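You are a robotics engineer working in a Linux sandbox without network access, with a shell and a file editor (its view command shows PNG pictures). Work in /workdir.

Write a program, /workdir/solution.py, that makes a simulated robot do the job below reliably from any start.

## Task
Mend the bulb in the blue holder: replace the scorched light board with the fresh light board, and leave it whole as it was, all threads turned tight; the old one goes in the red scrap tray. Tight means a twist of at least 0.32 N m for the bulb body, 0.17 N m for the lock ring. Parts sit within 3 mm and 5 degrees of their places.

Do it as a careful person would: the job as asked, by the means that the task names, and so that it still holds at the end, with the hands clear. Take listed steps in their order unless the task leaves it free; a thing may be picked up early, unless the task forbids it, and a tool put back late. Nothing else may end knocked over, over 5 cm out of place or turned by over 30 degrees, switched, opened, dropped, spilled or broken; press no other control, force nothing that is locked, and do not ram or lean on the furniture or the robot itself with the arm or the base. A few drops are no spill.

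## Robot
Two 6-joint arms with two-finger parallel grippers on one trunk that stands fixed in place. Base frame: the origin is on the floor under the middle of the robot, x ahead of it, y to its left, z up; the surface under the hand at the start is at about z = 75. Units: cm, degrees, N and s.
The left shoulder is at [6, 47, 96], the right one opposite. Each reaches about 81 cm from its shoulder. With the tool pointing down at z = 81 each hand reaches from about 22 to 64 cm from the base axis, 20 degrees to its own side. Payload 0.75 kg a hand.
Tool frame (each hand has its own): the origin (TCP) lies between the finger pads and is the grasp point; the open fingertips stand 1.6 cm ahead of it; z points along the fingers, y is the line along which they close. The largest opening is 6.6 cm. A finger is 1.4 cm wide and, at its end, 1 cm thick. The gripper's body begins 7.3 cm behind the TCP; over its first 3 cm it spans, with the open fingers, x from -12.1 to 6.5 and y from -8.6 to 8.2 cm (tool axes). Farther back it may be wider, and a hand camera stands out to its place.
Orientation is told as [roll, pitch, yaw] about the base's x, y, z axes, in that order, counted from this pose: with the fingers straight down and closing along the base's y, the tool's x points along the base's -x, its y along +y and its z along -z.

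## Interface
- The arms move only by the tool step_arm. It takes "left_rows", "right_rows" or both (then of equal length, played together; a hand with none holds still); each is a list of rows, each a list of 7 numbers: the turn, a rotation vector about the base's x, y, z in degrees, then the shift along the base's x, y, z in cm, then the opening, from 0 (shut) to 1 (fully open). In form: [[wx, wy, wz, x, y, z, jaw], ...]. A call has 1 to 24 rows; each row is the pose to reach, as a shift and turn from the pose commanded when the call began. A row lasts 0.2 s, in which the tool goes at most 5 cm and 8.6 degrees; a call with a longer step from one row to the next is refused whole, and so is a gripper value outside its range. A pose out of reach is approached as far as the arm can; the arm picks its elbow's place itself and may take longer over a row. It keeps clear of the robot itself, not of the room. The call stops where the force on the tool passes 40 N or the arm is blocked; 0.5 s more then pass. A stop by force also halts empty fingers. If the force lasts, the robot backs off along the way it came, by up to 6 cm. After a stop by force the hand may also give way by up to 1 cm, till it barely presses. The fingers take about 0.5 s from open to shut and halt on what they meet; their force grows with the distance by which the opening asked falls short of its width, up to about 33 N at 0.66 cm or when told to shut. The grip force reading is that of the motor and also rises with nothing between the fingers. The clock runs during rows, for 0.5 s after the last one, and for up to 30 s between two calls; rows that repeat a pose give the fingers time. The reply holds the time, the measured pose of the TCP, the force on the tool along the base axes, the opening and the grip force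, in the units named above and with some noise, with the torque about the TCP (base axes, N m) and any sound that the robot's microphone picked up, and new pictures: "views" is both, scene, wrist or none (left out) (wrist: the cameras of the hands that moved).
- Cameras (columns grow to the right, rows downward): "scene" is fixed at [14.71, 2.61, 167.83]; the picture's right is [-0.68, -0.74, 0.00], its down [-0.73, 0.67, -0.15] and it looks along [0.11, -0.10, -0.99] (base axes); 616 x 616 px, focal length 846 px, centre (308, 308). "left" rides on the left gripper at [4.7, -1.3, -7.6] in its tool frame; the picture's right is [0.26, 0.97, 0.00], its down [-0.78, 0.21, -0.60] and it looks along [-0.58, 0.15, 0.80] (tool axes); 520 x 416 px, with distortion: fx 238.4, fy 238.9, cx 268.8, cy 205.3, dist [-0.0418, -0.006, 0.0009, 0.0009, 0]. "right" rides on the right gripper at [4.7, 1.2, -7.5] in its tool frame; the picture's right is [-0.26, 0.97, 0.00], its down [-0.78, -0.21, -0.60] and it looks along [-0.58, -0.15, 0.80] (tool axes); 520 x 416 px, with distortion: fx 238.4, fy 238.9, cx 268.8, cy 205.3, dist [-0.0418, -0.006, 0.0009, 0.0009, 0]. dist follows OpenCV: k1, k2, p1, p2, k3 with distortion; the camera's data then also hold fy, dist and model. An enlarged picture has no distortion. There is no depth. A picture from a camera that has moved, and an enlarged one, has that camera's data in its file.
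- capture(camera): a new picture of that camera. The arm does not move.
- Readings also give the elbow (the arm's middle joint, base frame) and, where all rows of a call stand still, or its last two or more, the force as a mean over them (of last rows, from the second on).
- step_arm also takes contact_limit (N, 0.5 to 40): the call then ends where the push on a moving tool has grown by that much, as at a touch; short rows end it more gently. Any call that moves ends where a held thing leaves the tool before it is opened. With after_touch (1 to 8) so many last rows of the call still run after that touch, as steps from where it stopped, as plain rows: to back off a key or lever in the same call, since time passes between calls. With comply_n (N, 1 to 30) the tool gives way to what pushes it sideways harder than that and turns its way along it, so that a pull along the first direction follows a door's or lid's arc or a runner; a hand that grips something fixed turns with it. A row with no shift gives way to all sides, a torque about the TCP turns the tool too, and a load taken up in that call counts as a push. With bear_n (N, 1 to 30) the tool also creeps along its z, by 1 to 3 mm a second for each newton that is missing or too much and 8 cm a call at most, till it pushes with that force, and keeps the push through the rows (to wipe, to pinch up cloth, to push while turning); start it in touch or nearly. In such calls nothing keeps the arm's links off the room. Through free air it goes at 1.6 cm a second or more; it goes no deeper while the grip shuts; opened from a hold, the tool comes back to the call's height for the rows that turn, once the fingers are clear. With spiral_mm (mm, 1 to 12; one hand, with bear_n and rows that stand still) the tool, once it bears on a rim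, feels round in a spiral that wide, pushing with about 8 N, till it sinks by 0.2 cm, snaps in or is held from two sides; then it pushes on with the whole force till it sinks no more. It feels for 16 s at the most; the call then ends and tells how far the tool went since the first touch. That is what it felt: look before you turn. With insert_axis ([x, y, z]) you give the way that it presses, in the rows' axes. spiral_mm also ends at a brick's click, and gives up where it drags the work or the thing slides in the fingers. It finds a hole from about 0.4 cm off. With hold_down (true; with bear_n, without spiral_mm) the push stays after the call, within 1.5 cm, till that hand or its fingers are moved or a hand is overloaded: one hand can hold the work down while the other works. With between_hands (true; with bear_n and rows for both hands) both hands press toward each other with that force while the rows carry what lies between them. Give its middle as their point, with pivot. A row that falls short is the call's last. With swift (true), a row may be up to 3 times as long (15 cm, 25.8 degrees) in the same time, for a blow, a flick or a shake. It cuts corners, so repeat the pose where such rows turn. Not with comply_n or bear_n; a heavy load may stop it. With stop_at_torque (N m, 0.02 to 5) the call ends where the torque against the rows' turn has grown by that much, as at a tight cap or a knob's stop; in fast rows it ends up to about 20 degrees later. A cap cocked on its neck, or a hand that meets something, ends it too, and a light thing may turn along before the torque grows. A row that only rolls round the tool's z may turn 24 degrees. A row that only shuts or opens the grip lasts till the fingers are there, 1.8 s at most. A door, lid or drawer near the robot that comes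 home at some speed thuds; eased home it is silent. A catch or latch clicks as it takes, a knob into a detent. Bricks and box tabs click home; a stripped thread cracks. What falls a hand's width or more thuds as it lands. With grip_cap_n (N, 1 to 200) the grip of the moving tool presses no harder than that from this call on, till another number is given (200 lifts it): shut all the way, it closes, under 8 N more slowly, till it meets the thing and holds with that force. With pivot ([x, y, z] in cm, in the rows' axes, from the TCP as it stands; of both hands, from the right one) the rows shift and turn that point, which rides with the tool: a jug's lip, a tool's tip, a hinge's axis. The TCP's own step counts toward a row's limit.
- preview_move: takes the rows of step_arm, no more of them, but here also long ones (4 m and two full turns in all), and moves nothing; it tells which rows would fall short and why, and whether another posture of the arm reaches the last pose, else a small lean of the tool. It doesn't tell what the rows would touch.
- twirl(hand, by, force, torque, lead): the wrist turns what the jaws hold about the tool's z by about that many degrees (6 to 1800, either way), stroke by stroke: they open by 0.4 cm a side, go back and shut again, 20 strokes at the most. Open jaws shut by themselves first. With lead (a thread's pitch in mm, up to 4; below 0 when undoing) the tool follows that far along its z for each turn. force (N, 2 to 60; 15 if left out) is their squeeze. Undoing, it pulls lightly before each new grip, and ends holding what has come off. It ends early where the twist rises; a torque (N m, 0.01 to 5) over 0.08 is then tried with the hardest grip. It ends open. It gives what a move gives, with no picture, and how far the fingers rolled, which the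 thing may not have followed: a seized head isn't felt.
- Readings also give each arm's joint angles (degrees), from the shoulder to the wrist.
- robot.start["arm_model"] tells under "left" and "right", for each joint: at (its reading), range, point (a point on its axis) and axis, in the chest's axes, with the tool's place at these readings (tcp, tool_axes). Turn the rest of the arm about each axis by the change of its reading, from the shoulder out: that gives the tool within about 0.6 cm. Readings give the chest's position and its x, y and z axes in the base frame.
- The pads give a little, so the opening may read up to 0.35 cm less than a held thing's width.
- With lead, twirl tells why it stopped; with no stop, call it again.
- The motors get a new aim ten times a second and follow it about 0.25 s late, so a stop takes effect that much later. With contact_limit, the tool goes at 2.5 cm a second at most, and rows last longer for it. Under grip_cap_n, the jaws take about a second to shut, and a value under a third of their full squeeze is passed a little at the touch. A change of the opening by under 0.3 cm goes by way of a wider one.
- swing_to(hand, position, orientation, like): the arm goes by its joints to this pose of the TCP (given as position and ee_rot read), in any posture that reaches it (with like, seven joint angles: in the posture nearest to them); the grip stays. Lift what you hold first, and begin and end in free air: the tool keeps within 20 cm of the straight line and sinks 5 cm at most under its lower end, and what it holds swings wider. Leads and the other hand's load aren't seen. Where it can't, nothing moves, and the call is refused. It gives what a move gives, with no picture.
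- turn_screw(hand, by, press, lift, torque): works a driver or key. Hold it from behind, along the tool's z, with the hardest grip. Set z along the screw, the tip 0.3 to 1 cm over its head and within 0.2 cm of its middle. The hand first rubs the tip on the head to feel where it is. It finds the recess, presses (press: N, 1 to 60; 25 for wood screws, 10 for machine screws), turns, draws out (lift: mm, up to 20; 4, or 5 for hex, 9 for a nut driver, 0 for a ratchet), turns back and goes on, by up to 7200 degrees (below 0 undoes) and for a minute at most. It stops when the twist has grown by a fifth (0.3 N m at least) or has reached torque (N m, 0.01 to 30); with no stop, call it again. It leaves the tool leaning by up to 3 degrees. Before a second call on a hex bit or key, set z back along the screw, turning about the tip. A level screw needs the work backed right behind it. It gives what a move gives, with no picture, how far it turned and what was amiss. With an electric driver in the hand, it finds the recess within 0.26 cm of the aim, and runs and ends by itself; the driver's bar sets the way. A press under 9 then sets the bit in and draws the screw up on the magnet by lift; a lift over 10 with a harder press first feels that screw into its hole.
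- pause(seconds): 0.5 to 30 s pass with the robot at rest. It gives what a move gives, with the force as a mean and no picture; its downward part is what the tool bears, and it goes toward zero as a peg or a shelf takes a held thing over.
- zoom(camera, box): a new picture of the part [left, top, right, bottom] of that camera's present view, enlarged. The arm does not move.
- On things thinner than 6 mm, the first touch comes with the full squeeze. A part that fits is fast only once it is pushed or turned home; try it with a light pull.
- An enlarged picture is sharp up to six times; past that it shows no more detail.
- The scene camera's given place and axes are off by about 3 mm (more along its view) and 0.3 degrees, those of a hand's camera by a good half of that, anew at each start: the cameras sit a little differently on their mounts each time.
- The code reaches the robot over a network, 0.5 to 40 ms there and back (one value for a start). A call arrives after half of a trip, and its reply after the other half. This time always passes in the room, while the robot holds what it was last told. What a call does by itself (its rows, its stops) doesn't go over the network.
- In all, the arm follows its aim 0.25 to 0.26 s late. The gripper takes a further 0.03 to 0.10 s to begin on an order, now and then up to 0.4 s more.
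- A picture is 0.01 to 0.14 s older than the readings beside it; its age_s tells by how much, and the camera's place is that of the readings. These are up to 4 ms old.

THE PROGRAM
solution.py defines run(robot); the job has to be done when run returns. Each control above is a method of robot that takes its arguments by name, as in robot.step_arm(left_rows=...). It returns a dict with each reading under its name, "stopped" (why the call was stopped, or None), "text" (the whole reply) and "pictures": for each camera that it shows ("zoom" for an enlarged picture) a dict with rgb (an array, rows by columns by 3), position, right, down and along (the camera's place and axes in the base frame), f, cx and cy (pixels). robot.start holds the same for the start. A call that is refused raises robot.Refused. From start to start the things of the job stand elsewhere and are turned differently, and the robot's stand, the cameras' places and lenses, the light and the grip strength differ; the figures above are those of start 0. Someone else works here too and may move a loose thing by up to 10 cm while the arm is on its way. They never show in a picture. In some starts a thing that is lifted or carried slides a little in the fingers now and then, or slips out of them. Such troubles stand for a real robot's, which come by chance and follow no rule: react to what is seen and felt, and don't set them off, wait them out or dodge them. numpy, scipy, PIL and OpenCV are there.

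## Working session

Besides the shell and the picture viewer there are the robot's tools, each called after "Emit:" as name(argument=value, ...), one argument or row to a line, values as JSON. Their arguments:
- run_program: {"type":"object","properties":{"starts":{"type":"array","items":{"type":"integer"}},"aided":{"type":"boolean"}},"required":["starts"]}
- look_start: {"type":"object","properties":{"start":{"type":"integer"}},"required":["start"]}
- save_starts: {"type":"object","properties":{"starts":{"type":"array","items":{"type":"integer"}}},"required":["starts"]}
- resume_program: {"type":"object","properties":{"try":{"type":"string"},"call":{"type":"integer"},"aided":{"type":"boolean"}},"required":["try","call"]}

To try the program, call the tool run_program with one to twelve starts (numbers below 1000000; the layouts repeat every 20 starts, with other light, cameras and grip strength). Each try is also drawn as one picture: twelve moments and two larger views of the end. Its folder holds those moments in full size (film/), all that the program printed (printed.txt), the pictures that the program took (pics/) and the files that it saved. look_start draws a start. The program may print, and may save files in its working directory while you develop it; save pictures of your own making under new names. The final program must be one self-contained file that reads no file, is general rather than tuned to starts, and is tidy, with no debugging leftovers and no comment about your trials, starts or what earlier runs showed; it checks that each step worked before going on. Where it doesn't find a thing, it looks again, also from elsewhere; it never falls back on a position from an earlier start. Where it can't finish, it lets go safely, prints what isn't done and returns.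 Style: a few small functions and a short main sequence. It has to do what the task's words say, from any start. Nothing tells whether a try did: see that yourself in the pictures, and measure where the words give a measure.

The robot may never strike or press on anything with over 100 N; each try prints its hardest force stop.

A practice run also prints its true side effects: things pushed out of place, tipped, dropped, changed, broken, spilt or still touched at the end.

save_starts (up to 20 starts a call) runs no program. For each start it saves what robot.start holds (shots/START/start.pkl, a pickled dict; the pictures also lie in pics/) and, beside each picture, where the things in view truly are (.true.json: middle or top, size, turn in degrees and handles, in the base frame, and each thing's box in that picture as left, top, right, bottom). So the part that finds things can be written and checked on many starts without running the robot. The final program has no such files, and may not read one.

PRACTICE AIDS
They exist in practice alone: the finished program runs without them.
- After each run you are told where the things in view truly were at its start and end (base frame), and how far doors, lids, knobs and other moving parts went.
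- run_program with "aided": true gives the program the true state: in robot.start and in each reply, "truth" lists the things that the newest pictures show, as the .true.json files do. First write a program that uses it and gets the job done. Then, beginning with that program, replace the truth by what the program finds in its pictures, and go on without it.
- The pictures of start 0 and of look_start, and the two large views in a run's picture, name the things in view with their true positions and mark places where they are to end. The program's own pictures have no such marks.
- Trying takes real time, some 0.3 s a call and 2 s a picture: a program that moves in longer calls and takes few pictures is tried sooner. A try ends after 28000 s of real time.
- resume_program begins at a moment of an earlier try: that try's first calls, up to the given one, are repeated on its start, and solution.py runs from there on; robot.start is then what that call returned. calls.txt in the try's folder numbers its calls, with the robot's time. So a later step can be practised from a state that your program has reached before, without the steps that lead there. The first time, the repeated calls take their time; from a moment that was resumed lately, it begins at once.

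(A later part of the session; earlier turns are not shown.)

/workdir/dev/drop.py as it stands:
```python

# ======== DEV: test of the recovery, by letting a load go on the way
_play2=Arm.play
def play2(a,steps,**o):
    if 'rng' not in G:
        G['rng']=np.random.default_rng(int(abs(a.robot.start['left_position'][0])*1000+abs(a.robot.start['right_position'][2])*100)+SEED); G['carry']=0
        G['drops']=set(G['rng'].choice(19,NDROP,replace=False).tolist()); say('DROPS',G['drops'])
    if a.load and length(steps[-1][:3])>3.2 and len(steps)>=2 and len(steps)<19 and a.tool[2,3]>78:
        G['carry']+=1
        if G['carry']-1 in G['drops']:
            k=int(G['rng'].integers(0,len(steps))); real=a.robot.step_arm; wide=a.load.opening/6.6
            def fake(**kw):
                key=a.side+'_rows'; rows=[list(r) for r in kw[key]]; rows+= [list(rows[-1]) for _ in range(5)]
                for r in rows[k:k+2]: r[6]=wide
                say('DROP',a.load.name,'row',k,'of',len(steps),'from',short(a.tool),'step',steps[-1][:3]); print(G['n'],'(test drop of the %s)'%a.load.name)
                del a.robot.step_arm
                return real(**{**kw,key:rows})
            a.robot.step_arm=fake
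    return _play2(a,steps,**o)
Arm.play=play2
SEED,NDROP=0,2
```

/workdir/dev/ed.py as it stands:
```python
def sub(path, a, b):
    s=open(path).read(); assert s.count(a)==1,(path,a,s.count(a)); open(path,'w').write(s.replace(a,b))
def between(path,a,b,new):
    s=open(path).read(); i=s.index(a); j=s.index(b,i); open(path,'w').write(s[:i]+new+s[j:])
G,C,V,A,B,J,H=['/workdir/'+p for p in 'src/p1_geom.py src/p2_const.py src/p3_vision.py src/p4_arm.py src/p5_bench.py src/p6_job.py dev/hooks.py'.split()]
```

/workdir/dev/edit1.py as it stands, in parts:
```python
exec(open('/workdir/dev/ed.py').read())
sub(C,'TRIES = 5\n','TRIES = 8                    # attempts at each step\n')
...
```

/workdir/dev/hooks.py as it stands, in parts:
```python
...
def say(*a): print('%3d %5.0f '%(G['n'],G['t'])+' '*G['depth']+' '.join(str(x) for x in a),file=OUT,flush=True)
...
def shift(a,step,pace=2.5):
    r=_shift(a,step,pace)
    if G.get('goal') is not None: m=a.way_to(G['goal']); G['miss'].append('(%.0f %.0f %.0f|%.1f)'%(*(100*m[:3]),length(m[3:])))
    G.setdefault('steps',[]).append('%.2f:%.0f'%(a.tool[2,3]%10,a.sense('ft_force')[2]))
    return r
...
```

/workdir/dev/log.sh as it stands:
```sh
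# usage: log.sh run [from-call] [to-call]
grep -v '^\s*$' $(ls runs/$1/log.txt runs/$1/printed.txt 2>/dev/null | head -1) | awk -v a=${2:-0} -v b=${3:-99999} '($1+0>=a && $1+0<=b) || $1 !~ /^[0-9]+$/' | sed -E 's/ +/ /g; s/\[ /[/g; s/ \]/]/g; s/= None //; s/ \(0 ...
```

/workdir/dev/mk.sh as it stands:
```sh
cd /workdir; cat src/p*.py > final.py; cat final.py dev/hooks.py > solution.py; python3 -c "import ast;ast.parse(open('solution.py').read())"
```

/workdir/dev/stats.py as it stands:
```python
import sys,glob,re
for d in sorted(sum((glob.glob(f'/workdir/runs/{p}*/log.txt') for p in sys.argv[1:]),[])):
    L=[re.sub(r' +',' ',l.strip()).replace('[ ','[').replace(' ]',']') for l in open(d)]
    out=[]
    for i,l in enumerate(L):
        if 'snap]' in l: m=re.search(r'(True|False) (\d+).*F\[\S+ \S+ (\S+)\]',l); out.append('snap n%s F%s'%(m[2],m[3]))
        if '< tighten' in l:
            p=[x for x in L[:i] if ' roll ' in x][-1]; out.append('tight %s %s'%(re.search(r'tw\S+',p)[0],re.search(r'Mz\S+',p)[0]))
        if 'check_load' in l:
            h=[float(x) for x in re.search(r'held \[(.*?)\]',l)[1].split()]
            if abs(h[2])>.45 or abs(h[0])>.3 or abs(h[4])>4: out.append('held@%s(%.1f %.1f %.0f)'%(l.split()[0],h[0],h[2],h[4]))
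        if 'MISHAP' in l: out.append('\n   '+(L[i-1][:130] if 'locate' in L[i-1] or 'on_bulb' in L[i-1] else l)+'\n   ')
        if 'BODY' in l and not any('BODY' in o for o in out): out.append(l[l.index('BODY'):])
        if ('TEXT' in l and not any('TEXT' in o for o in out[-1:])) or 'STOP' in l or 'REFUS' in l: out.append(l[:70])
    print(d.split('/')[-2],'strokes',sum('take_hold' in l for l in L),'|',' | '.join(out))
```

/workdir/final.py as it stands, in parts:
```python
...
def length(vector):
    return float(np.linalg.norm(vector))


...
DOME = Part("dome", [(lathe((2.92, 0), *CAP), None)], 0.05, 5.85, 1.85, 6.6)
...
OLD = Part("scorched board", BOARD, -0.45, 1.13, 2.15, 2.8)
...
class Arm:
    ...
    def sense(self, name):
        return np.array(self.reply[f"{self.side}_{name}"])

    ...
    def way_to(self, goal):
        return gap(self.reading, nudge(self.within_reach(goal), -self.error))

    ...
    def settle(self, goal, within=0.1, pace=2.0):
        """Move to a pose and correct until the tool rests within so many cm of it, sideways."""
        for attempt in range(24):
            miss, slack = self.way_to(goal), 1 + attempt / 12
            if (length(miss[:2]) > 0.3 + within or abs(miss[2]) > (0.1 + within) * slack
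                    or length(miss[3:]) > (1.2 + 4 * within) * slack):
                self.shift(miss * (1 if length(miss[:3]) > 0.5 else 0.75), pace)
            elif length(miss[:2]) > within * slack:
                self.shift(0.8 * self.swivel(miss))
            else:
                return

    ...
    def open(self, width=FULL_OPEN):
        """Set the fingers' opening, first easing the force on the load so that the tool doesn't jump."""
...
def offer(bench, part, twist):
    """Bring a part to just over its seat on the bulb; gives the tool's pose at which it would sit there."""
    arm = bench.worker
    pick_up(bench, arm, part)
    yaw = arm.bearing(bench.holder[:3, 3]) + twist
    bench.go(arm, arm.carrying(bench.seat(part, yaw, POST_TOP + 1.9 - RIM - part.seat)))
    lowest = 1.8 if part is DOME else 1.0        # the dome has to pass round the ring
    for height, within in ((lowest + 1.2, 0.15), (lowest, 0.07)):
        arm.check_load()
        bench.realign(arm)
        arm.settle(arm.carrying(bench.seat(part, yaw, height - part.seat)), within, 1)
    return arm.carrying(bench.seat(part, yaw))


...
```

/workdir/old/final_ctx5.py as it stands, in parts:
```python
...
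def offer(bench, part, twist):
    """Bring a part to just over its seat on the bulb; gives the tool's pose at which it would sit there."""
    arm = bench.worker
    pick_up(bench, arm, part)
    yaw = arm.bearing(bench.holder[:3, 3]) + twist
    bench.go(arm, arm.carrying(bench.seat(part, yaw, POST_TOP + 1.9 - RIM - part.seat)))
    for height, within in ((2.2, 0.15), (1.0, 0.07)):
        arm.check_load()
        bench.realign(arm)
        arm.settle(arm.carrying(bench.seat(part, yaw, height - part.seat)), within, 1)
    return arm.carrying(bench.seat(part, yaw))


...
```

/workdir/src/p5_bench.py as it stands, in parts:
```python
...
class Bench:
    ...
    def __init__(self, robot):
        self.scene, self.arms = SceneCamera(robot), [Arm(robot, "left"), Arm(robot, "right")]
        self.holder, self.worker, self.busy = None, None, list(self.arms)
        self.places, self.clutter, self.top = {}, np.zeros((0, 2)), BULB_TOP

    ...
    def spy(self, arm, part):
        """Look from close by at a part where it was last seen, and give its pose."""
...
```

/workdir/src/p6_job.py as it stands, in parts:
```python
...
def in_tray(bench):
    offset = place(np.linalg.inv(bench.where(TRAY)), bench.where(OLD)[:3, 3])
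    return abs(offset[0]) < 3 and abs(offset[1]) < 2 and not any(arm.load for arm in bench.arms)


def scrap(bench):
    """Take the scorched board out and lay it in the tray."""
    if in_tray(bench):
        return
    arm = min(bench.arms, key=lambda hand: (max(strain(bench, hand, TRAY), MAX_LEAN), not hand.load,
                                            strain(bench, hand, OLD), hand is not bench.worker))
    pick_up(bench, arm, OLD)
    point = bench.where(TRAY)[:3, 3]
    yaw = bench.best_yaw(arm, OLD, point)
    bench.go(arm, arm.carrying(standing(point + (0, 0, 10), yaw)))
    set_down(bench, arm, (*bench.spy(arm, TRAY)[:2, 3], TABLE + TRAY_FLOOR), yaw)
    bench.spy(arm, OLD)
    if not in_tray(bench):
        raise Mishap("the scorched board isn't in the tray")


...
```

```bash
cd /workdir && python3 - <<'E'
exec(open('/workdir/dev/ed.py').read())
sub(J,'''    lowest = 1.8 if part is DOME else 1.0        # the dome has to pass round the ring
    for height, within in ((lowest + 1.2, 0.15), (lowest, 0.07)):
''','''    for height, within in ((2.2, 0.15), (1.0, 0.07)):
''')
sub(A,'''        """Move to a pose and correct until the tool rests within so many cm of it, sideways."""
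        for attempt in range(24):
            miss, slack = self.way_to(goal), 1 + attempt / 12
            if (length''','''        """Move to a pose and correct until the tool rests within so many cm of it, sideways; it backs off a touch."""
        for attempt in range(24):
            miss, slack = self.way_to(goal), 1 + attempt / 12
            if self.sense("ft_force")[2] > 8:
                self.shift((0, 0, 0.3))
            elif (length''')
sub(A,'''                    or length(miss[3:]) > (1.2 + 4 * within) * slack):''','''                  or length(miss[3:]) > (1.2 + 4 * within) * slack):''')
E
cat > dev/mkdrop.sh <<'E'
cd /workdir; sh dev/mk.sh; cat final.py dev/hooks.py dev/drop.py > solution.py; sed -i 's/sys._getframe(1).f_code.co_name,len(steps)/sys._getframe(2 if "drops" in G else 1).f_code.co_name,len(steps)/' solution.py; python3 -c "import ast;ast.parse(open('solution.py').read())"
E
sh dev/mkdrop.sh; cat dev/drop.py | tail -14
```

```text
    if a.load and length(steps[-1][:3])>3.2 and len(steps)>=2 and len(steps)<19 and a.tool[2,3]>78:
        G['carry']+=1
        if G['carry']-1 in G['drops']:
            k=int(G['rng'].integers(0,len(steps))); real=a.robot.step_arm; wide=a.load.opening/6.6
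            def fake(**kw):
                key=a.side+'_rows'; rows=[list(r) for r in kw[key]]; rows+= [list(rows[-1]) for _ in range(5)]
                for r in rows[k:k+2]: r[6]=wide
                say('DROP',a.load.name,'row',k,'of',len(steps),'from',short(a.tool),'step',steps[-1][:3]); print(G['n'],'(test drop of the %s)'%a.load.name)
                del a.robot.step_arm
                return real(**{**kw,key:rows})
            a.robot.step_arm=fake
    return _play2(a,steps,**o)
Arm.play=play2
SEED,NDROP=0,2
```

Emit:
run_program(
  starts=[300,301,304,306,309,312],
  aided=true,
)

```text
start 300: the program ran to its end; ended at 137 s after 143 calls; force stops 0; side effects: mend dome on the floor; picture: runs/043_start300/film.png
truly, at the start (base frame, cm): bulb body middle [36.0, -4.5, 80.8], turned -90.0 degrees; fresh light board middle [33.1, -18.3, 76.1], turned 46.0 degrees; milky dome middle [36.0, -4.5, 86.6], turned -90.0 degrees; red scrap tray top [39.3, 11.3, 75.4], turned -108.0 degrees; spring stand iron plug middle [53.7, -14.0, 80.1], turned 90.0 degrees; short stand iron plug middle [53.7, -8.0, 80.1], turned 90.0 degrees; red scrap tray middle [39.3, 11.3, 76.1], turned -108.0 degrees; iron strip switch middle [53.6, -2.5, 78.1], turned to -12.0 degrees (shut -12.0, open 12.0)
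truly, at the end (base frame, cm): bulb body middle [36.0, -4.5, 80.8], turned -90.0 degrees; fresh light board middle [33.1, -18.3, 76.1], turned 46.0 degrees; lock ring middle [36.0, -4.5, 84.9], turned -90.0 degrees; milky dome middle [20.2, -16.8, 2.5], turned 21.0 degrees; scorched light board middle [36.0, -4.5, 85.0], turned -90.0 degrees; red scrap tray top [39.3, 11.3, 75.4], turned -108.0 degrees; red scrap tray middle [39.3, 11.3, 76.1], turned -108.0 degrees; red probe lead middle [55.5, 56.2, 75.3]; spring stand iron plug middle [53.7, -14.0, 80.1], turned 90.0 degrees
truly, parts that move: iron strip switch turns from -12 (shut) to 12 (open) degrees: -12 at the start, -12 to -12 on the way, -12 at the end
75 (test drop of the dome)
77 the dome isn't in the fingers
Stopped: the dome is nowhere to be seen. Not done: pull the dome off; unscrew the lock ring; take the scorched board to the scrap tray; press the fresh board in; screw the lock ring tight; press the dome on; see that the scorched board still lies in the tray.

start 301: the program ran to its end; ended at 395 s after 396 calls; force stops 0; side effects: mend old was dropped, not set down; picture: runs/043_start301/film.png
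truly, at the start (base frame, cm): bulb body middle [36.0, 0.5, 80.8], turned -90.0 degrees; fresh light board middle [29.1, -9.0, 76.1], turned 176.0 degrees; milky dome middle [36.0, 0.5, 86.6], turned -90.0 degrees; red scrap tray top [32.4, 12.2, 75.4], turned -72.0 degrees; red scrap tray middle [32.4, 12.2, 76.1], turned -72.0 degrees; iron strip switch middle [53.6, 2.5, 78.1], turned to -12.0 degrees (shut -12.0, open 12.0); empty bulb housing middle [60.1, 27.8, 76.9], turned 71.0 degrees; spring stand iron plug middle [53.7, -9.0, 80.1], turned 90.0 degrees; short stand iron plug middle [53.7, -3.0, 80.1], turned 90.0 degrees; worn green sponge middle [66.8, 8.8, 78.0]; teal sponge middle [69.7, 16.4, 78.3]; bottle cap middle [76.6, 15.8, 91.3], turned -90.0 degrees; desoldering pump middle [65.6, 37.5, 76.3], turned -173.0 degrees; spring stand iron cord middle [67.1, 0.2, 78.0]; alcohol bottle middle [76.6, 15.8, 84.0], turned -90.0 degrees
truly, at the end (base frame, cm): bulb body middle [36.0, 0.5, 80.8], turned -90.0 degrees; fresh light board middle [36.0, 0.5, 85.0], turned -37.0 degrees; milky dome middle [36.0, 0.5, 86.6], turned -88.0 degrees; scorched light board middle [33.4, 13.8, 76.5], turned -71.0 degrees; red scrap tray top [32.4, 12.2, 75.4], turned -72.0 degrees; red scrap tray middle [32.4, 12.2, 76.1], turned -72.0 degrees; empty bulb housing middle [60.1, 27.8, 76.9], turned 71.0 degrees; red probe lead middle [55.5, 61.2, 75.3]
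truly, parts that move: iron strip switch turns from -12 (shut) to 12 (open) degrees: -12 at the start, -12 to -12 on the way, -12 at the end
193 (test drop of the scorched board)
195 the scorched board isn't in the fingers

start 304: the program ran to its end; ended at 419 s after 411 calls; force stops 0; side effects: none; picture: runs/043_start304/film.png
truly, at the start (base frame, cm): bulb body middle [36.0, 0.5, 80.8], turned -90.0 degrees; fresh light board middle [35.4, -10.9, 76.1], turned -175.0 degrees; milky dome middle [36.0, 0.5, 86.6], turned -90.0 degrees; red scrap tray top [30.6, 15.4, 75.4], turned -105.0 degrees; red scrap tray middle [30.6, 15.4, 76.1], turned -105.0 degrees; spring stand iron plug middle [53.7, -9.0, 80.1], turned 90.0 degrees; short stand iron plug middle [53.7, -3.0, 80.1], turned 90.0 degrees; iron strip switch middle [53.6, 2.5, 78.1], turned to -12.0 degrees (shut -12.0, open 12.0); empty bulb housing middle [60.0, 27.8, 76.9], turned 71.0 degrees; worn green sponge middle [66.8, 8.8, 78.0]; teal sponge middle [69.7, 16.4, 78.3]; bottle cap middle [76.6, 15.8, 91.3], turned -90.0 degrees; spring stand iron cord middle [67.1, 0.2, 78.0]; desoldering pump middle [65.6, 37.5, 76.3], turned -173.0 degrees; short stand iron cord middle [68.1, -1.3, 77.1]; alcohol bottle middle [76.6, 15.8, 84.0], turned -90.0 degrees
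truly, at the end (base frame, cm): bulb body middle [36.0, 0.5, 80.8], turned -90.0 degrees; fresh light board middle [36.0, 0.5, 85.0], turned -69.0 degrees; milky dome middle [36.0, 0.5, 86.6], turned -1.0 degrees; scorched light board middle [30.7, 15.3, 76.5], turned -35.0 degrees; red scrap tray top [30.6, 15.3, 75.4], turned -105.0 degrees; red scrap tray middle [30.6, 15.3, 76.1], turned -105.0 degrees; tweezers middle [52.9, 52.2, 75.5], turned 76.0 degrees; tweezer leaf middle [53.1, 50.9, 75.4], turned to -0.0 degrees (shut 0.0, open 4.0); empty bulb housing middle [60.0, 27.8, 76.9], turned 71.0 degrees; red probe lead middle [55.5, 61.2, 75.3]
truly, parts that move: iron strip switch turns from -12 (shut) to 12 (open) degrees: -12 at the start, -12 to -12 on the way, -12 at the end; tweezer leaf turns from 0 (shut) to 4 (open) degrees: -0 at the start, -0 to -0 on the way, -0 at the end
81 (test drop of the dome)
83 the dome isn't in the fingers
153 (test drop of the lock ring)
155 the lock ring isn't in the fingers
247 the lock ring isn't where it was

start 306: the program ran to its end; ended at 571 s after 558 calls; force stops 0; side effects: none; picture: runs/043_start306/film.png
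truly, at the start (base frame, cm): fresh light board middle [45.5, -20.4, 76.1], turned -33.0 degrees; milky dome middle [46.0, -4.5, 86.6], turned -90.0 degrees; red scrap tray top [43.9, 11.6, 75.4], turned -75.0 degrees; red scrap tray middle [43.9, 11.6, 76.1], turned -75.0 degrees; spring stand iron plug middle [63.7, -14.0, 80.1], turned 90.0 degrees
truly, at the end (base frame, cm): bulb body middle [46.0, -4.5, 80.8], turned -90.0 degrees; fresh light board middle [46.0, -4.5, 85.0], turned 67.0 degrees; milky dome middle [46.0, -4.5, 86.6], turned -89.0 degrees; scorched light board middle [44.0, 11.4, 76.5], turned 5.0 degrees; red scrap tray top [44.0, 11.5, 75.4], turned -75.0 degrees; red scrap tray middle [44.0, 11.5, 76.1], turned -75.0 degrees
truly, parts that move: iron strip switch turns from -12 (shut) to 12 (open) degrees: -12 at the start, -12 to -12 on the way, -12 at the end
315 (test drop of the fresh board)
317 the fresh board isn't in the fingers
337 (test drop of the fresh board)
339 the fresh board isn't in the fingers

start 309: the program ran to its end; ended at 466 s after 473 calls; force stops 0; side effects: mend old was dropped, not set down; picture: runs/043_start309/film.png
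truly, at the start (base frame, cm): bulb body middle [36.0, 0.5, 80.8], turned -90.0 degrees; fresh light board middle [31.9, -14.2, 76.1], turned 42.0 degrees; milky dome middle [36.0, 0.5, 86.6], turned -90.0 degrees; red scrap tray top [42.8, 16.4, 75.4], turned -90.0 degrees; spring stand iron plug middle [53.7, -9.0, 80.1], turned 90.0 degrees; red scrap tray middle [42.8, 16.4, 76.1], turned -90.0 degrees; short stand iron plug middle [53.7, -3.0, 80.1], turned 90.0 degrees; iron strip switch middle [53.6, 2.5, 78.1], turned to -12.0 degrees (shut -12.0, open 12.0); empty bulb housing middle [60.0, 27.8, 76.9], turned 71.0 degrees; worn green sponge middle [66.8, 8.8, 78.0]; spring stand iron cord middle [67.1, 0.2, 78.0]; short stand iron cord middle [68.1, -1.3, 77.1]; flux brush middle [69.1, -3.9, 77.0], turned -85.0 degrees; teal sponge middle [69.7, 16.4, 78.3]; bottle cap middle [76.6, 15.8, 91.3], turned -90.0 degrees
truly, at the end (base frame, cm): bulb body middle [36.0, 0.5, 80.8], turned -90.0 degrees; fresh light board middle [36.0, 0.5, 85.0], turned 69.0 degrees; milky dome middle [36.0, 0.5, 86.6], turned -89.0 degrees; scorched light board middle [42.5, 17.1, 76.5], turned -72.0 degrees; red scrap tray top [42.8, 16.4, 75.4], turned -90.0 degrees; red scrap tray middle [42.8, 16.4, 76.1], turned -90.0 degrees; red probe lead middle [55.5, 61.2, 75.3]; empty bulb housing middle [60.0, 27.8, 76.9], turned 71.0 degrees
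truly, parts that move: iron strip switch turns from -12 (shut) to 12 (open) degrees: -12 at the start, -12 to -12 on the way, -12 at the end; tweezer leaf turns from 0 (shut) to 4 (open) degrees: -0 at the start, -0 to -0 on the way, -0 at the end
256 (test drop of the scorched board)
258 the scorched board isn't in the fingers
314 (test drop of the lock ring)
316 the lock ring isn't in the fingers

start 312: the program ran to its end; ended at 418 s after 430 calls; force stops 0; side effects: none; picture: runs/043_start312/film.png
truly, at the start (base frame, cm): bulb body middle [31.0, -9.5, 80.8], turned -90.0 degrees; fresh light board middle [30.0, -22.2, 76.1], turned 176.0 degrees; milky dome middle [31.0, -9.5, 86.6], turned -90.0 degrees; red scrap tray top [38.2, 3.3, 75.4], turned 170.0 degrees; red scrap tray middle [38.2, 3.3, 76.1], turned 170.0 degrees; iron strip switch middle [48.6, -7.5, 78.1], turned to -12.0 degrees (shut -12.0, open 12.0); short stand iron plug middle [48.7, -13.0, 80.1], turned 90.0 degrees; spring stand iron plug middle [48.7, -19.0, 80.1], turned 90.0 degrees; empty bulb housing middle [55.1, 17.8, 76.9], turned 71.0 degrees; worn green sponge middle [61.8, -1.2, 78.0]
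truly, at the end (base frame, cm): bulb body middle [31.0, -9.5, 80.8], turned -90.0 degrees; fresh light board middle [31.0, -9.5, 85.0], turned -166.0 degrees; milky dome middle [31.0, -9.5, 86.6], turned -91.0 degrees; scorched light board middle [38.2, 3.5, 76.5], turned -101.0 degrees; red scrap tray top [38.6, 3.8, 75.4], turned 171.0 degrees; driver chip middle [48.3, 53.0, 75.1], turned -50.0 degrees; red probe lead middle [50.5, 51.2, 75.3]; spring stand iron plug middle [48.7, -19.0, 80.1], turned 90.0 degrees; short stand iron plug middle [48.7, -13.0, 80.1], turned 90.0 degrees; thread seal tape spool middle [61.1, 47.0, 76.3], turned -90.0 degrees; desoldering pump middle [60.6, 27.5, 76.3], turned -173.0 degrees; black probe lead middle [54.7, 61.9, 75.4]; empty bulb housing middle [55.1, 17.8, 76.9], turned 71.0 degrees
truly, parts that move: iron strip switch turns from -12 (shut) to 12 (open) degrees: -12 at the start, -12 to -12 on the way, -12 at the end
382 (test drop of the dome)
384 the dome isn't in the fingers
```

```bash
cd /workdir && grep -l "left the tool\|in the fingers" runs/*/log.txt runs/*/printed.txt 2>/dev/null | cut -d/ -f2 | sort -u | tr '\n' ' '; echo; n=$(grep "in the fingers" runs/028_start6/log.txt | head -1 | awk '{print $1}'); W=200 sh dev/log.sh 028_start6 $((n-14)) $((n+12)); awk -v n=$n '$1>=n-5 && $1<=n' runs/028_start6/trace.txt | sed -E 's/ +/ /g' | cut -c1-200;  python3 dev/stats.py 043 | grep -v "^ *|* *$" | cut -c1-200
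```

```text
008_start0 017_start0 026_start6 028_start2 028_start6 041_start281 043_start300 043_start301 043_start304 043_start306 043_start309 043_start312 
 10 8 < find_holder [46.03 -4.54 84.4] t0.0 yaw -0.2
 10 8 > search fresh board
043_start300 strokes 1 | 
   77 84 MISHAP the dome isn't in the fingers
043_start301 strokes 8 | 
   195 204 MISHAP the scorched board isn't in the fingers
    | snap n3 F3.6 | held@254(0.0 0.6 1) | held@257(0.0 0.6 1) | tight tw105 Mz0.60 | snap n5 F11.3
043_start304 strokes 8 | 
   83 88 MISHAP the dome isn't in the fingers
   155 177 MISHAP the lock ring isn't in the fingers
    | snap n4 F2.6 | 
   247 264 < locate lock ring = None [28.51 -13.63 74.83] t0.8 [0.09 0.1] TRUE [37.5 -14.8 75.] t0 y-21.0 (0)
    | tight tw133 Mz0.75 | snap n5 F14.
043_start306 strokes 8 | 
   317 328 MISHAP the fresh board isn't in the fingers
   339 353 MISHAP the fresh board isn't in the fingers
    | snap n3 F5.4 | tight tw93 Mz0.59 | 497 508 TEXT right hand out of reach, approached as far as the arm can | snap n4 F11.8
043_start309 strokes 8 | 
   258 262 MISHAP the scorched board isn't in the fingers
    | held@287(-0.3 -0.2 0) | snap n3 F2.4 | 
   316 317 MISHAP the lock ring isn't in the fingers
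    | tight tw104 Mz0.71 | snap n4 F11.1
043_start312 strokes 8 | snap n4 F8.9 | tight tw115 Mz0.59 | 
   384 379 MISHAP the dome isn't in the fingers
    | snap n5 F14.5grep: runs/028_start6/log.txt: No such file or directory
```

```bash
cd /workdir && for r in 026_start6 028_start2 028_start6; do echo == $r; grep -B4 -A1 -m1 "left the tool\|in the fingers" runs/$r/printed.txt | sed -E 's/ +/ /g' | cut -c1-220; n=$(grep -m1 "left the tool\|in the fingers" runs/$r/printed.txt | awk '{print $1}'); awk -v n=$n '$1>=n-2 && $1<=n+1' runs/$r/trace.txt | sed -E 's/ +/ /g' | cut -c1-200; done
```

```text
== 026_start6
338 354 < check_load right = True held [ 0.27 0.04 -0.04 0.05 -0.37 0. ] [0.51 0.35] -> [45.85 -4.3 87.9 ] t2.0 TRUE [45.9 -4.2 87. ] t2 y141.0 (0)
339 354 < realign right = None [-0.08 -0.02 -0.02 -0. 0.03 -0.1 ] [1. 0.98] err [-0.04 0.49 -0.08]
341 355 < check_load right = True held [ 0.33 0.06 -0.12 -0.53 0.44 -0. ] [0.56 0.19] -> [46.14 -4.5 86.2 ] t1.5 TRUE [46.1 -4.5 85.2] t3 y141.0 (0)
342 355 < realign right = None [ 0.04 0.15 0.16 0.04 -0.05 -0.11] [1. 0.99] err [-0.08 0.34 -0.08]
343 357 STOP stopped in row 2 (right hand): the held thing left the tool; the commanded pose is now the meas
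344 358 HEARD pop
343 r shift 2 step [-0.16 0.43 -0.82 -0.51 0.57 -0.37] tool [45.72 -4.28 87.54] q [ 46.47 57.88 30.79 0.98 92.52 -152.82] lag [0. 1.41 1.11 0. 0. 0. ] abs [0. 1.41 1.11 0. 0. 0. ] F [1.2 1. 0.4] w 2.7
344 r shift 1 step [ 0.52 -0.07 1.89 2.09 -1.47 0.2 ] tool [46.18 -4.51 88.39] q [ 45.91 55.97 32.89 1.19 90.81 -153.71] lag [-1. -1. 1.11 1. -1. -1. ] abs [0.08 0.59 0. 1.06 1.08 0.61] F [ 3.3 2.9 -1
== 028_start2
448 467 < locate lock ring = [40.44 0.47 84.98] t13.0 [0.42 0.87] TRUE [41. 0.5 84.2] t0 y-157.0 (0)
451 470 < locate lock ring = [40.48 0.47 84.66] t13.7 [0.49 0.8 ] TRUE [41. 0.5 84.2] t0 y-157.0 (0)
461 477 lower [[40.48 0.47 86.51] t0.0 10] True 10 6.95:1 6.94:0 6.94:0 6.94:1 6.81:1 6.80:2 6.44:1 | tool [40.47 0.42 86.44] t1.3 tw12 F[ 3. -4.4 1.2] Mz0.01 w6.62 
463 480 grip moved [ 0.05 0.17 -0.2 0.42 0.16 0.1 ]
464 481 STOP stopped in row 4 (left hand): the held thing left the tool; the commanded pose is now the measu
466 484 MISHAP the lock ring isn't in the fingers
462 l relax 2 step [ 0.06 -0.08 0.49 -0.54 -0.03 0.02] tool [40.51 0.47 86.34] q [52.89 55.31 38.58 -0.77 86.96 12.5 ] lag [ 0. -0.07 0. 0. 0. 0. ] F [ 4. -4.7 0.1] w 6.62
463 l grip 2 step [0. 0. 0. 0. 0. 0.] tool [40.52 0.59 86.24] q [52.81 55.57 38.28 -0.77 87.4 12.5 ] lag [0. 1.39 0. 0. 0. 0. ] F [-8. 11.8 0.6] w 5.1
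465 l relax 2 step [ 0.1 -0.13 0.62 -0.64 -0.49 0. ] tool [40.76 0.13 90.1 ] q [52.77 54.43 33.1 -0.39 91.68 12.71] lag [0. 0.51 0. 0. 0. 0. ] F [ 0.4 -0.5 0.9] w 0.02
== 028_start6
292 306 < locate lock ring = [ 37.06 -20.43 74.9 ] t0.1 [0.63 0.64] TRUE [ 37.1 -20.6 75. ] t0 y-26.0 (0)
294 308 < locate lock ring = [ 37.08 -20.45 74.94] t0.4 [0.55 0.66] TRUE [ 37.1 -20.6 75. ] t0 y-26.0 (0)
302 314 lower [[ 37.08 -20.45 76.79] t0.0 10] True 8 8.30:2 7.76:3 7.44:4 7.25:3 7.08:2 6.92:3 6.74:3 | tool [ 36.97 -20.56 76.74] t0.4 tw-5 F[-1.4 -1. 3. ] Mz-0.01 w6.59 
307 320 HEARD thud
307 320 STOP stopped in row 5 (right hand): the held thing left the tool; the commanded pose is now the meas
309 323 MISHAP the lock ring isn't in the fingers
305 r shift 4 step [ 0.46 0.23 3.92 1.11 -0.89 0.1 ] tool [ 37.13 -20.35 79.89] q [ 39.5 27.29 104.51 1.18 49.99 5.19] lag [-1. -1.05 -1. 1. 1. -1. ] F [-0.8 0. -4.7] w 5.04
306 r shift 5 step [-0.24 -0.33 10.26 -0.23 -0.18 -0.21] tool [ 37.41 -20.44 90.09] q [39.3 16.79 98.61 0.63 66.11 5.65] lag [-1.56 -1. -1. -1. 1. 1. ] F [ 0.7 0.4 -4.1] w 5.04
308 r relax 2 step [ 0.19 0.15 0.34 0.38 -0.47 -0. ] tool [ 37.33 -20.48 90.34] q [ 39.3 16.63 98.31 0.69 66.89 -42.01] lag [ 0. -0.16 0. 0. 0. 0. ] F [-1.3 -0.9 -2. ] w 0.0
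```

```bash
cd /workdir && python3 - <<'E'
exec(open('/workdir/dev/ed.py').read())
sub(J,'''    """Take the scorched board out and lay it in the tray."""
    if in_tray(bench):
        return
''','''    """Take the scorched board out and lay it in the tray; if it has fallen in, it is laid down properly once."""
    if in_tray(bench):
        if bench.scrapped:
            return
        bench.scrapped = True
''')
sub(J,'''    bench.spy(arm, OLD)
''','''    bench.scrapped = True
    bench.spy(arm, OLD)
''')
sub(B,'''        self.holder, self.worker, self.busy = None, None, list(self.arms)
''','''        self.holder, self.worker, self.busy, self.scrapped = None, None, list(self.arms), False
''')
E
sed -i 's/^SEED,NDROP=0,2/SEED,NDROP=0,3/; s/choice(19,/choice(21,/' dev/drop.py
python3 - <<'E'
p='/workdir/dev/drop.py'; s=open(p).read()
s=s.replace("say('DROPS',G['drops'])","G['drops']|={int(G['rng'].integers(7,9))}; say('DROPS',G['drops'])").replace("SEED,NDROP=0,3","SEED,NDROP=0,1")
open(p,'w').write(s)
E
sh dev/mkdrop.sh; grep -h "DROPS\|DROP " runs/043*/log.txt | cut -c1-140
```

```text
  0     0 DROPS {16, 2}
 75    77  DROP dome row 2 of 4 from [ 28.61 -13.07  89.96] t1.1 step [ 0.43 -0.01 -8.44]
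  0     0 DROPS {16, 5}
193   199   DROP scorched board row 1 of 3 from [32.46 11.51 87.12] t17.0 step [-0.44  0.38 -5.08]
  0     0 DROPS {1, 2}
 81    82  DROP dome row 2 of 4 from [28.41 -7.53 89.91] t0.3 step [-0.11 -0.14 -8.76]
153   172  DROP lock ring row 7 of 8 from [36.02  0.92 90.74] t0.9 step [ -8.32 -15.97  -2.07]
  0     0 DROPS {12, 13}
315   324  DROP fresh board row 2 of 7 from [ 45.6  -20.7   89.91] t0.2 step [ 0.26 15.99 -0.95]
337   349  DROP fresh board row 0 of 4 from [ 45.55 -15.58  80.11] t0.6 step [-0.36 -0.27 10.01]
  0     0 DROPS {10, 7}
256   258   DROP scorched board row 0 of 3 from [43.36 16.48 87.21] t0.2 step [ 0.3  -0.67 -5.55]
314   311  DROP lock ring row 4 of 5 from [ 39.39 -10.56  79.65] t0.7 step [-0.32 -0.3  10.48]
  0     0 DROPS {11, 15}
382   375  DROP dome row 0 of 5 from [27.75  1.64 90.05] t0.7 step [  3.42 -10.96  -0.88]
```

Emit:
run_program(
  starts=[301,309,315,317,319,311],
  aided=true,
)

```text
start 301: the program ran to its end; ended at 445 s after 440 calls; force stops 0; side effects: none; picture: runs/044_start301/film.png
truly, at the start (base frame, cm): bulb body middle [36.0, 0.5, 80.8], turned -90.0 degrees; fresh light board middle [29.1, -9.0, 76.1], turned 176.0 degrees; milky dome middle [36.0, 0.5, 86.6], turned -90.0 degrees; red scrap tray top [32.4, 12.2, 75.4], turned -72.0 degrees; red scrap tray middle [32.4, 12.2, 76.1], turned -72.0 degrees; iron strip switch middle [53.6, 2.5, 78.1], turned to -12.0 degrees (shut -12.0, open 12.0); empty bulb housing middle [60.1, 27.8, 76.9], turned 71.0 degrees; spring stand iron plug middle [53.7, -9.0, 80.1], turned 90.0 degrees; short stand iron plug middle [53.7, -3.0, 80.1], turned 90.0 degrees; worn green sponge middle [66.8, 8.8, 78.0]; teal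 sponge middle [69.7, 16.4, 78.3]; bottle cap middle [76.6, 15.8, 91.3], turned -90.0 degrees; desoldering pump middle [65.6, 37.5, 76.3], turned -173.0 degrees; spring stand iron cord middle [67.1, 0.2, 78.0]; alcohol bottle middle [76.6, 15.8, 84.0], turned -90.0 degrees
truly, at the end (base frame, cm): bulb body middle [36.0, 0.5, 80.8], turned -90.0 degrees; fresh light board middle [36.0, 0.5, 85.0], turned -36.0 degrees; milky dome middle [36.0, 0.5, 86.6], turned -89.0 degrees; scorched light board middle [32.4, 12.0, 76.5], turned 43.0 degrees; red scrap tray top [32.4, 12.1, 75.4], turned -72.0 degrees; red scrap tray middle [32.4, 12.1, 76.1], turned -72.0 degrees; empty bulb housing middle [60.1, 27.8, 76.9], turned 71.0 degrees; red probe lead middle [55.5, 61.2, 75.3]
truly, parts that move: iron strip switch turns from -12 (shut) to 12 (open) degrees: -12 at the start, -12 to -12 on the way, -12 at the end; tweezer leaf turns from 0 (shut) to 4 (open) degrees: -0 at the start, -0 to -0 on the way, -0 at the end
185 (test drop of the scorched board)
187 the scorched board isn't in the fingers
216 (test drop of the scorched board)
218 the scorched board isn't in the fingers

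start 309: the program ran to its end; ended at 492 s after 520 calls; force stops 0; side effects: none; picture: runs/044_start309/film.png
truly, at the start (base frame, cm): bulb body middle [36.0, 0.5, 80.8], turned -90.0 degrees; fresh light board middle [31.9, -14.2, 76.1], turned 42.0 degrees; milky dome middle [36.0, 0.5, 86.6], turned -90.0 degrees; red scrap tray top [42.8, 16.4, 75.4], turned -90.0 degrees; spring stand iron plug middle [53.7, -9.0, 80.1], turned 90.0 degrees; red scrap tray middle [42.8, 16.4, 76.1], turned -90.0 degrees; short stand iron plug middle [53.7, -3.0, 80.1], turned 90.0 degrees; iron strip switch middle [53.6, 2.5, 78.1], turned to -12.0 degrees (shut -12.0, open 12.0); empty bulb housing middle [60.0, 27.8, 76.9], turned 71.0 degrees; worn green sponge middle [66.8, 8.8, 78.0]; spring stand iron cord middle [67.1, 0.2, 78.0]; short stand iron cord middle [68.1, -1.3, 77.1]; flux brush middle [69.1, -3.9, 77.0], turned -85.0 degrees; teal sponge middle [69.7, 16.4, 78.3]; bottle cap middle [76.6, 15.8, 91.3], turned -90.0 degrees
truly, at the end (base frame, cm): bulb body middle [36.0, 0.5, 80.8], turned -90.0 degrees; fresh light board middle [36.0, 0.5, 85.0], turned 66.0 degrees; milky dome middle [36.0, 0.5, 86.6], turned -89.0 degrees; scorched light board middle [42.9, 16.1, 76.5], turned -55.0 degrees; red scrap tray top [42.8, 16.4, 75.4], turned -90.0 degrees; red scrap tray middle [42.8, 16.4, 76.1], turned -90.0 degrees; red probe lead middle [55.5, 61.2, 75.3]; empty bulb housing middle [60.0, 27.8, 76.9], turned 71.0 degrees
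truly, parts that move: iron strip switch turns from -12 (shut) to 12 (open) degrees: -12 at the start, -12 to -12 on the way, -12 at the end; tweezer leaf turns from 0 (shut) to 4 (open) degrees: -0 at the start, -0 to -0 on the way, -0 at the end
249 (test drop of the scorched board)
251 the scorched board isn't in the fingers
312 (test drop of the fresh board)
314 the fresh board isn't in the fingers
323 the fresh board isn't where it was

start 315: the program ran to its end; ended at 579 s after 597 calls; force stops 0; side effects: none; picture: runs/044_start315/film.png
truly, at the start (base frame, cm): bulb body middle [36.0, 0.5, 80.8], turned -90.0 degrees; fresh light board middle [35.6, -10.2, 76.1], turned -119.0 degrees; milky dome middle [36.0, 0.5, 86.6], turned -90.0 degrees; red scrap tray top [42.4, 16.8, 75.4], turned -121.0 degrees; red scrap tray middle [42.4, 16.8, 76.1], turned -121.0 degrees; spring stand iron plug middle [53.7, -9.0, 80.1], turned 90.0 degrees; short stand iron plug middle [53.7, -3.0, 80.1], turned 90.0 degrees; iron strip switch middle [53.6, 2.5, 78.1], turned to -12.0 degrees (shut -12.0, open 12.0); empty bulb housing middle [60.1, 27.8, 76.9], turned 71.0 degrees
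truly, at the end (base frame, cm): bulb body middle [36.0, 0.5, 80.8], turned -90.0 degrees; fresh light board middle [36.0, 0.5, 85.0], turned -8.0 degrees; milky dome middle [36.0, 0.5, 86.6], turned 0.0 degrees; scorched light board middle [42.2, 16.4, 76.5], turned -72.0 degrees; red scrap tray top [42.3, 16.4, 75.4], turned -121.0 degrees; red scrap tray middle [42.3, 16.4, 76.1], turned -121.0 degrees; empty bulb housing middle [60.1, 27.8, 76.9], turned 71.0 degrees
truly, parts that move: iron strip switch turns from -12 (shut) to 12 (open) degrees: -12 at the start, -12 to -12 on the way, -12 at the end
243 (test drop of the fresh board)
245 the fresh board isn't in the fingers
288 the fresh board doesn't snap home
403 the lock ring doesn't go on tight
544 (test drop of the dome)
546 the dome isn't in the fingers

start 317: the program ran to its end; ended at 599 s after 654 calls; force stops 0; side effects: none; picture: runs/044_start317/film.png
truly, at the start (base frame, cm): bulb body middle [31.0, -4.5, 80.8], turned -90.0 degrees; fresh light board middle [32.1, -19.0, 76.1], turned -38.0 degrees; milky dome middle [31.0, -4.5, 86.6], turned -90.0 degrees; red scrap tray top [37.8, 9.2, 75.4], turned -69.0 degrees; red scrap tray middle [37.8, 9.2, 76.1], turned -69.0 degrees; iron strip switch middle [48.6, -2.5, 78.1], turned to -12.0 degrees (shut -12.0, open 12.0); short stand iron plug middle [48.7, -8.0, 80.1], turned 90.0 degrees; spring stand iron plug middle [48.7, -14.0, 80.1], turned 90.0 degrees; empty bulb housing middle [55.1, 22.8, 76.9], turned 71.0 degrees; worn green sponge middle [61.8, 3.8, 78.0]; spring stand iron cord middle [62.1, -4.8, 78.0]; teal sponge middle [64.7, 11.4, 78.3]; bottle cap middle [71.6, 10.8, 91.3], turned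 -90.0 degrees; short stand iron cord middle [63.1, -6.3, 77.1]; spare led board middle [67.0, -0.1, 79.3], turned -93.0 degrees; flux brush middle [64.1, -8.9, 77.0], turned -85.0 degrees
truly, at the end (base frame, cm): bulb body middle [31.0, -4.5, 80.8], turned -90.0 degrees; fresh light board middle [31.0, -4.5, 85.0], turned 13.0 degrees; lock ring middle [31.0, -4.5, 84.9], turned 128.0 degrees; milky dome middle [30.5, -5.4, 88.2], turned -35.0 degrees; scorched light board middle [37.9, 9.6, 76.5], turned -89.0 degrees; red scrap tray top [37.9, 9.2, 75.4], turned -69.0 degrees; tweezers middle [47.9, 47.2, 75.5], turned 76.0 degrees; tweezer leaf middle [48.2, 45.9, 75.4], turned to -0.0 degrees (shut 0.0, open 4.0); driver chip middle [48.3, 58.0, 75.1], turned -50.0 degrees; red probe lead middle [50.5, 56.2, 75.3]; spring stand iron plug middle [48.7, -14.0, 80.1], turned 90.0 degrees; empty bulb housing middle [55.1, 22.8, 76.9], turned 71.0 degrees; desoldering pump middle [60.6, 32.5, 76.3], turned -173.0 degrees; red scrap tray middle [37.9, 9.2, 76.1], turned -69.0 degrees; thread seal tape spool middle [61.1, 52.0, 76.3], turned -90.0 degrees
truly, parts that move: iron strip switch turns from -12 (shut) to 12 (open) degrees: -12 at the start, -12 to -12 on the way, -12 at the end; tweezer leaf turns from 0 (shut) to 4 (open) degrees: -0 at the start, -0 to -0 on the way, -0 at the end
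228 (test drop of the fresh board)
230 the fresh board isn't in the fingers
398 (test drop of the dome)
400 the dome isn't in the fingers
508 the dome doesn't snap home
553 the dome doesn't snap home
580 the dome doesn't snap home
600 the dome doesn't snap home
614 the dome doesn't snap home
628 the dome doesn't snap home
651 the dome doesn't snap home
Stopped: the dome doesn't snap home. Not done: press the dome on; see that the scorched board still lies in the tray.

start 319: the program ran to its end; ended at 299 s after 301 calls; force stops 0; side effects: mend new on the floor; picture: runs/044_start319/film.png
truly, at the start (base frame, cm): bulb body middle [36.0, 5.5, 80.8], turned -90.0 degrees; fresh light board middle [26.9, 9.7, 76.1], turned 16.0 degrees; milky dome middle [36.0, 5.5, 86.6], turned -90.0 degrees; red scrap tray top [34.5, 23.3, 75.4], turned -73.0 degrees; spring stand iron plug middle [53.7, -4.0, 80.1], turned 90.0 degrees; short stand iron plug middle [53.7, 2.0, 80.1], turned 90.0 degrees; red scrap tray middle [34.5, 23.3, 76.1], turned -73.0 degrees; iron strip switch middle [53.6, 7.5, 78.1], turned to -12.0 degrees (shut -12.0, open 12.0); empty bulb housing middle [60.1, 32.8, 76.9], turned 71.0 degrees
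truly, at the end (base frame, cm): bulb body middle [36.0, 5.5, 80.8], turned -90.0 degrees; fresh light board middle [14.3, 75.0, 1.1], turned 29.0 degrees; lock ring middle [27.6, 16.0, 75.7], turned 76.0 degrees; milky dome middle [42.4, 14.1, 77.1], turned 62.0 degrees; scorched light board middle [34.7, 23.4, 76.5], turned -75.0 degrees; red scrap tray top [34.6, 23.2, 75.4], turned -73.0 degrees; red scrap tray middle [34.6, 23.2, 76.1], turned -73.0 degrees; empty bulb housing middle [60.1, 32.8, 76.9], turned 71.0 degrees
truly, parts that move: iron strip switch turns from -12 (shut) to 12 (open) degrees: -12 at the start, -12 to -12 on the way, -12 at the end
243 (test drop of the fresh board)
245 the fresh board isn't in the fingers
Stopped: the fresh board is nowhere to be seen. Not done: press the fresh board in; screw the lock ring tight; press the dome on; see that the scorched board still lies in the tray.

start 311: the program ran to its end; ended at 409 s after 421 calls; force stops 0; side effects: none; picture: runs/044_start311/film.png
truly, at the start (base frame, cm): bulb body middle [46.0, -9.5, 80.8], turned -90.0 degrees; fresh light board middle [43.7, -22.1, 76.1], turned -108.0 degrees; milky dome middle [46.0, -9.5, 86.6], turned -90.0 degrees; red scrap tray top [42.7, 4.0, 75.4], turned -73.0 degrees; red scrap tray middle [42.7, 4.0, 76.1], turned -73.0 degrees; iron strip switch middle [63.6, -7.5, 78.1], turned to -12.0 degrees (shut -12.0, open 12.0); spring stand iron plug middle [63.7, -19.0, 80.1], turned 90.0 degrees; short stand iron plug middle [63.7, -13.0, 80.1], turned 90.0 degrees; empty bulb housing middle [70.1, 17.8, 76.9], turned 71.0 degrees
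truly, at the end (base frame, cm): bulb body middle [46.0, -9.5, 80.8], turned -90.0 degrees; fresh light board middle [46.0, -9.5, 85.0], turned -98.0 degrees; milky dome middle [46.0, -9.5, 86.6], turned -91.0 degrees; scorched light board middle [43.0, 4.5, 76.5], turned -61.0 degrees; red scrap tray top [42.8, 4.2, 75.4], turned -73.0 degrees
truly, parts that move: iron strip switch turns from -12 (shut) to 12 (open) degrees: -12 at the start, -12 to -12 on the way, -12 at the end
230 (test drop of the fresh board)
232 the fresh board isn't in the fingers
```

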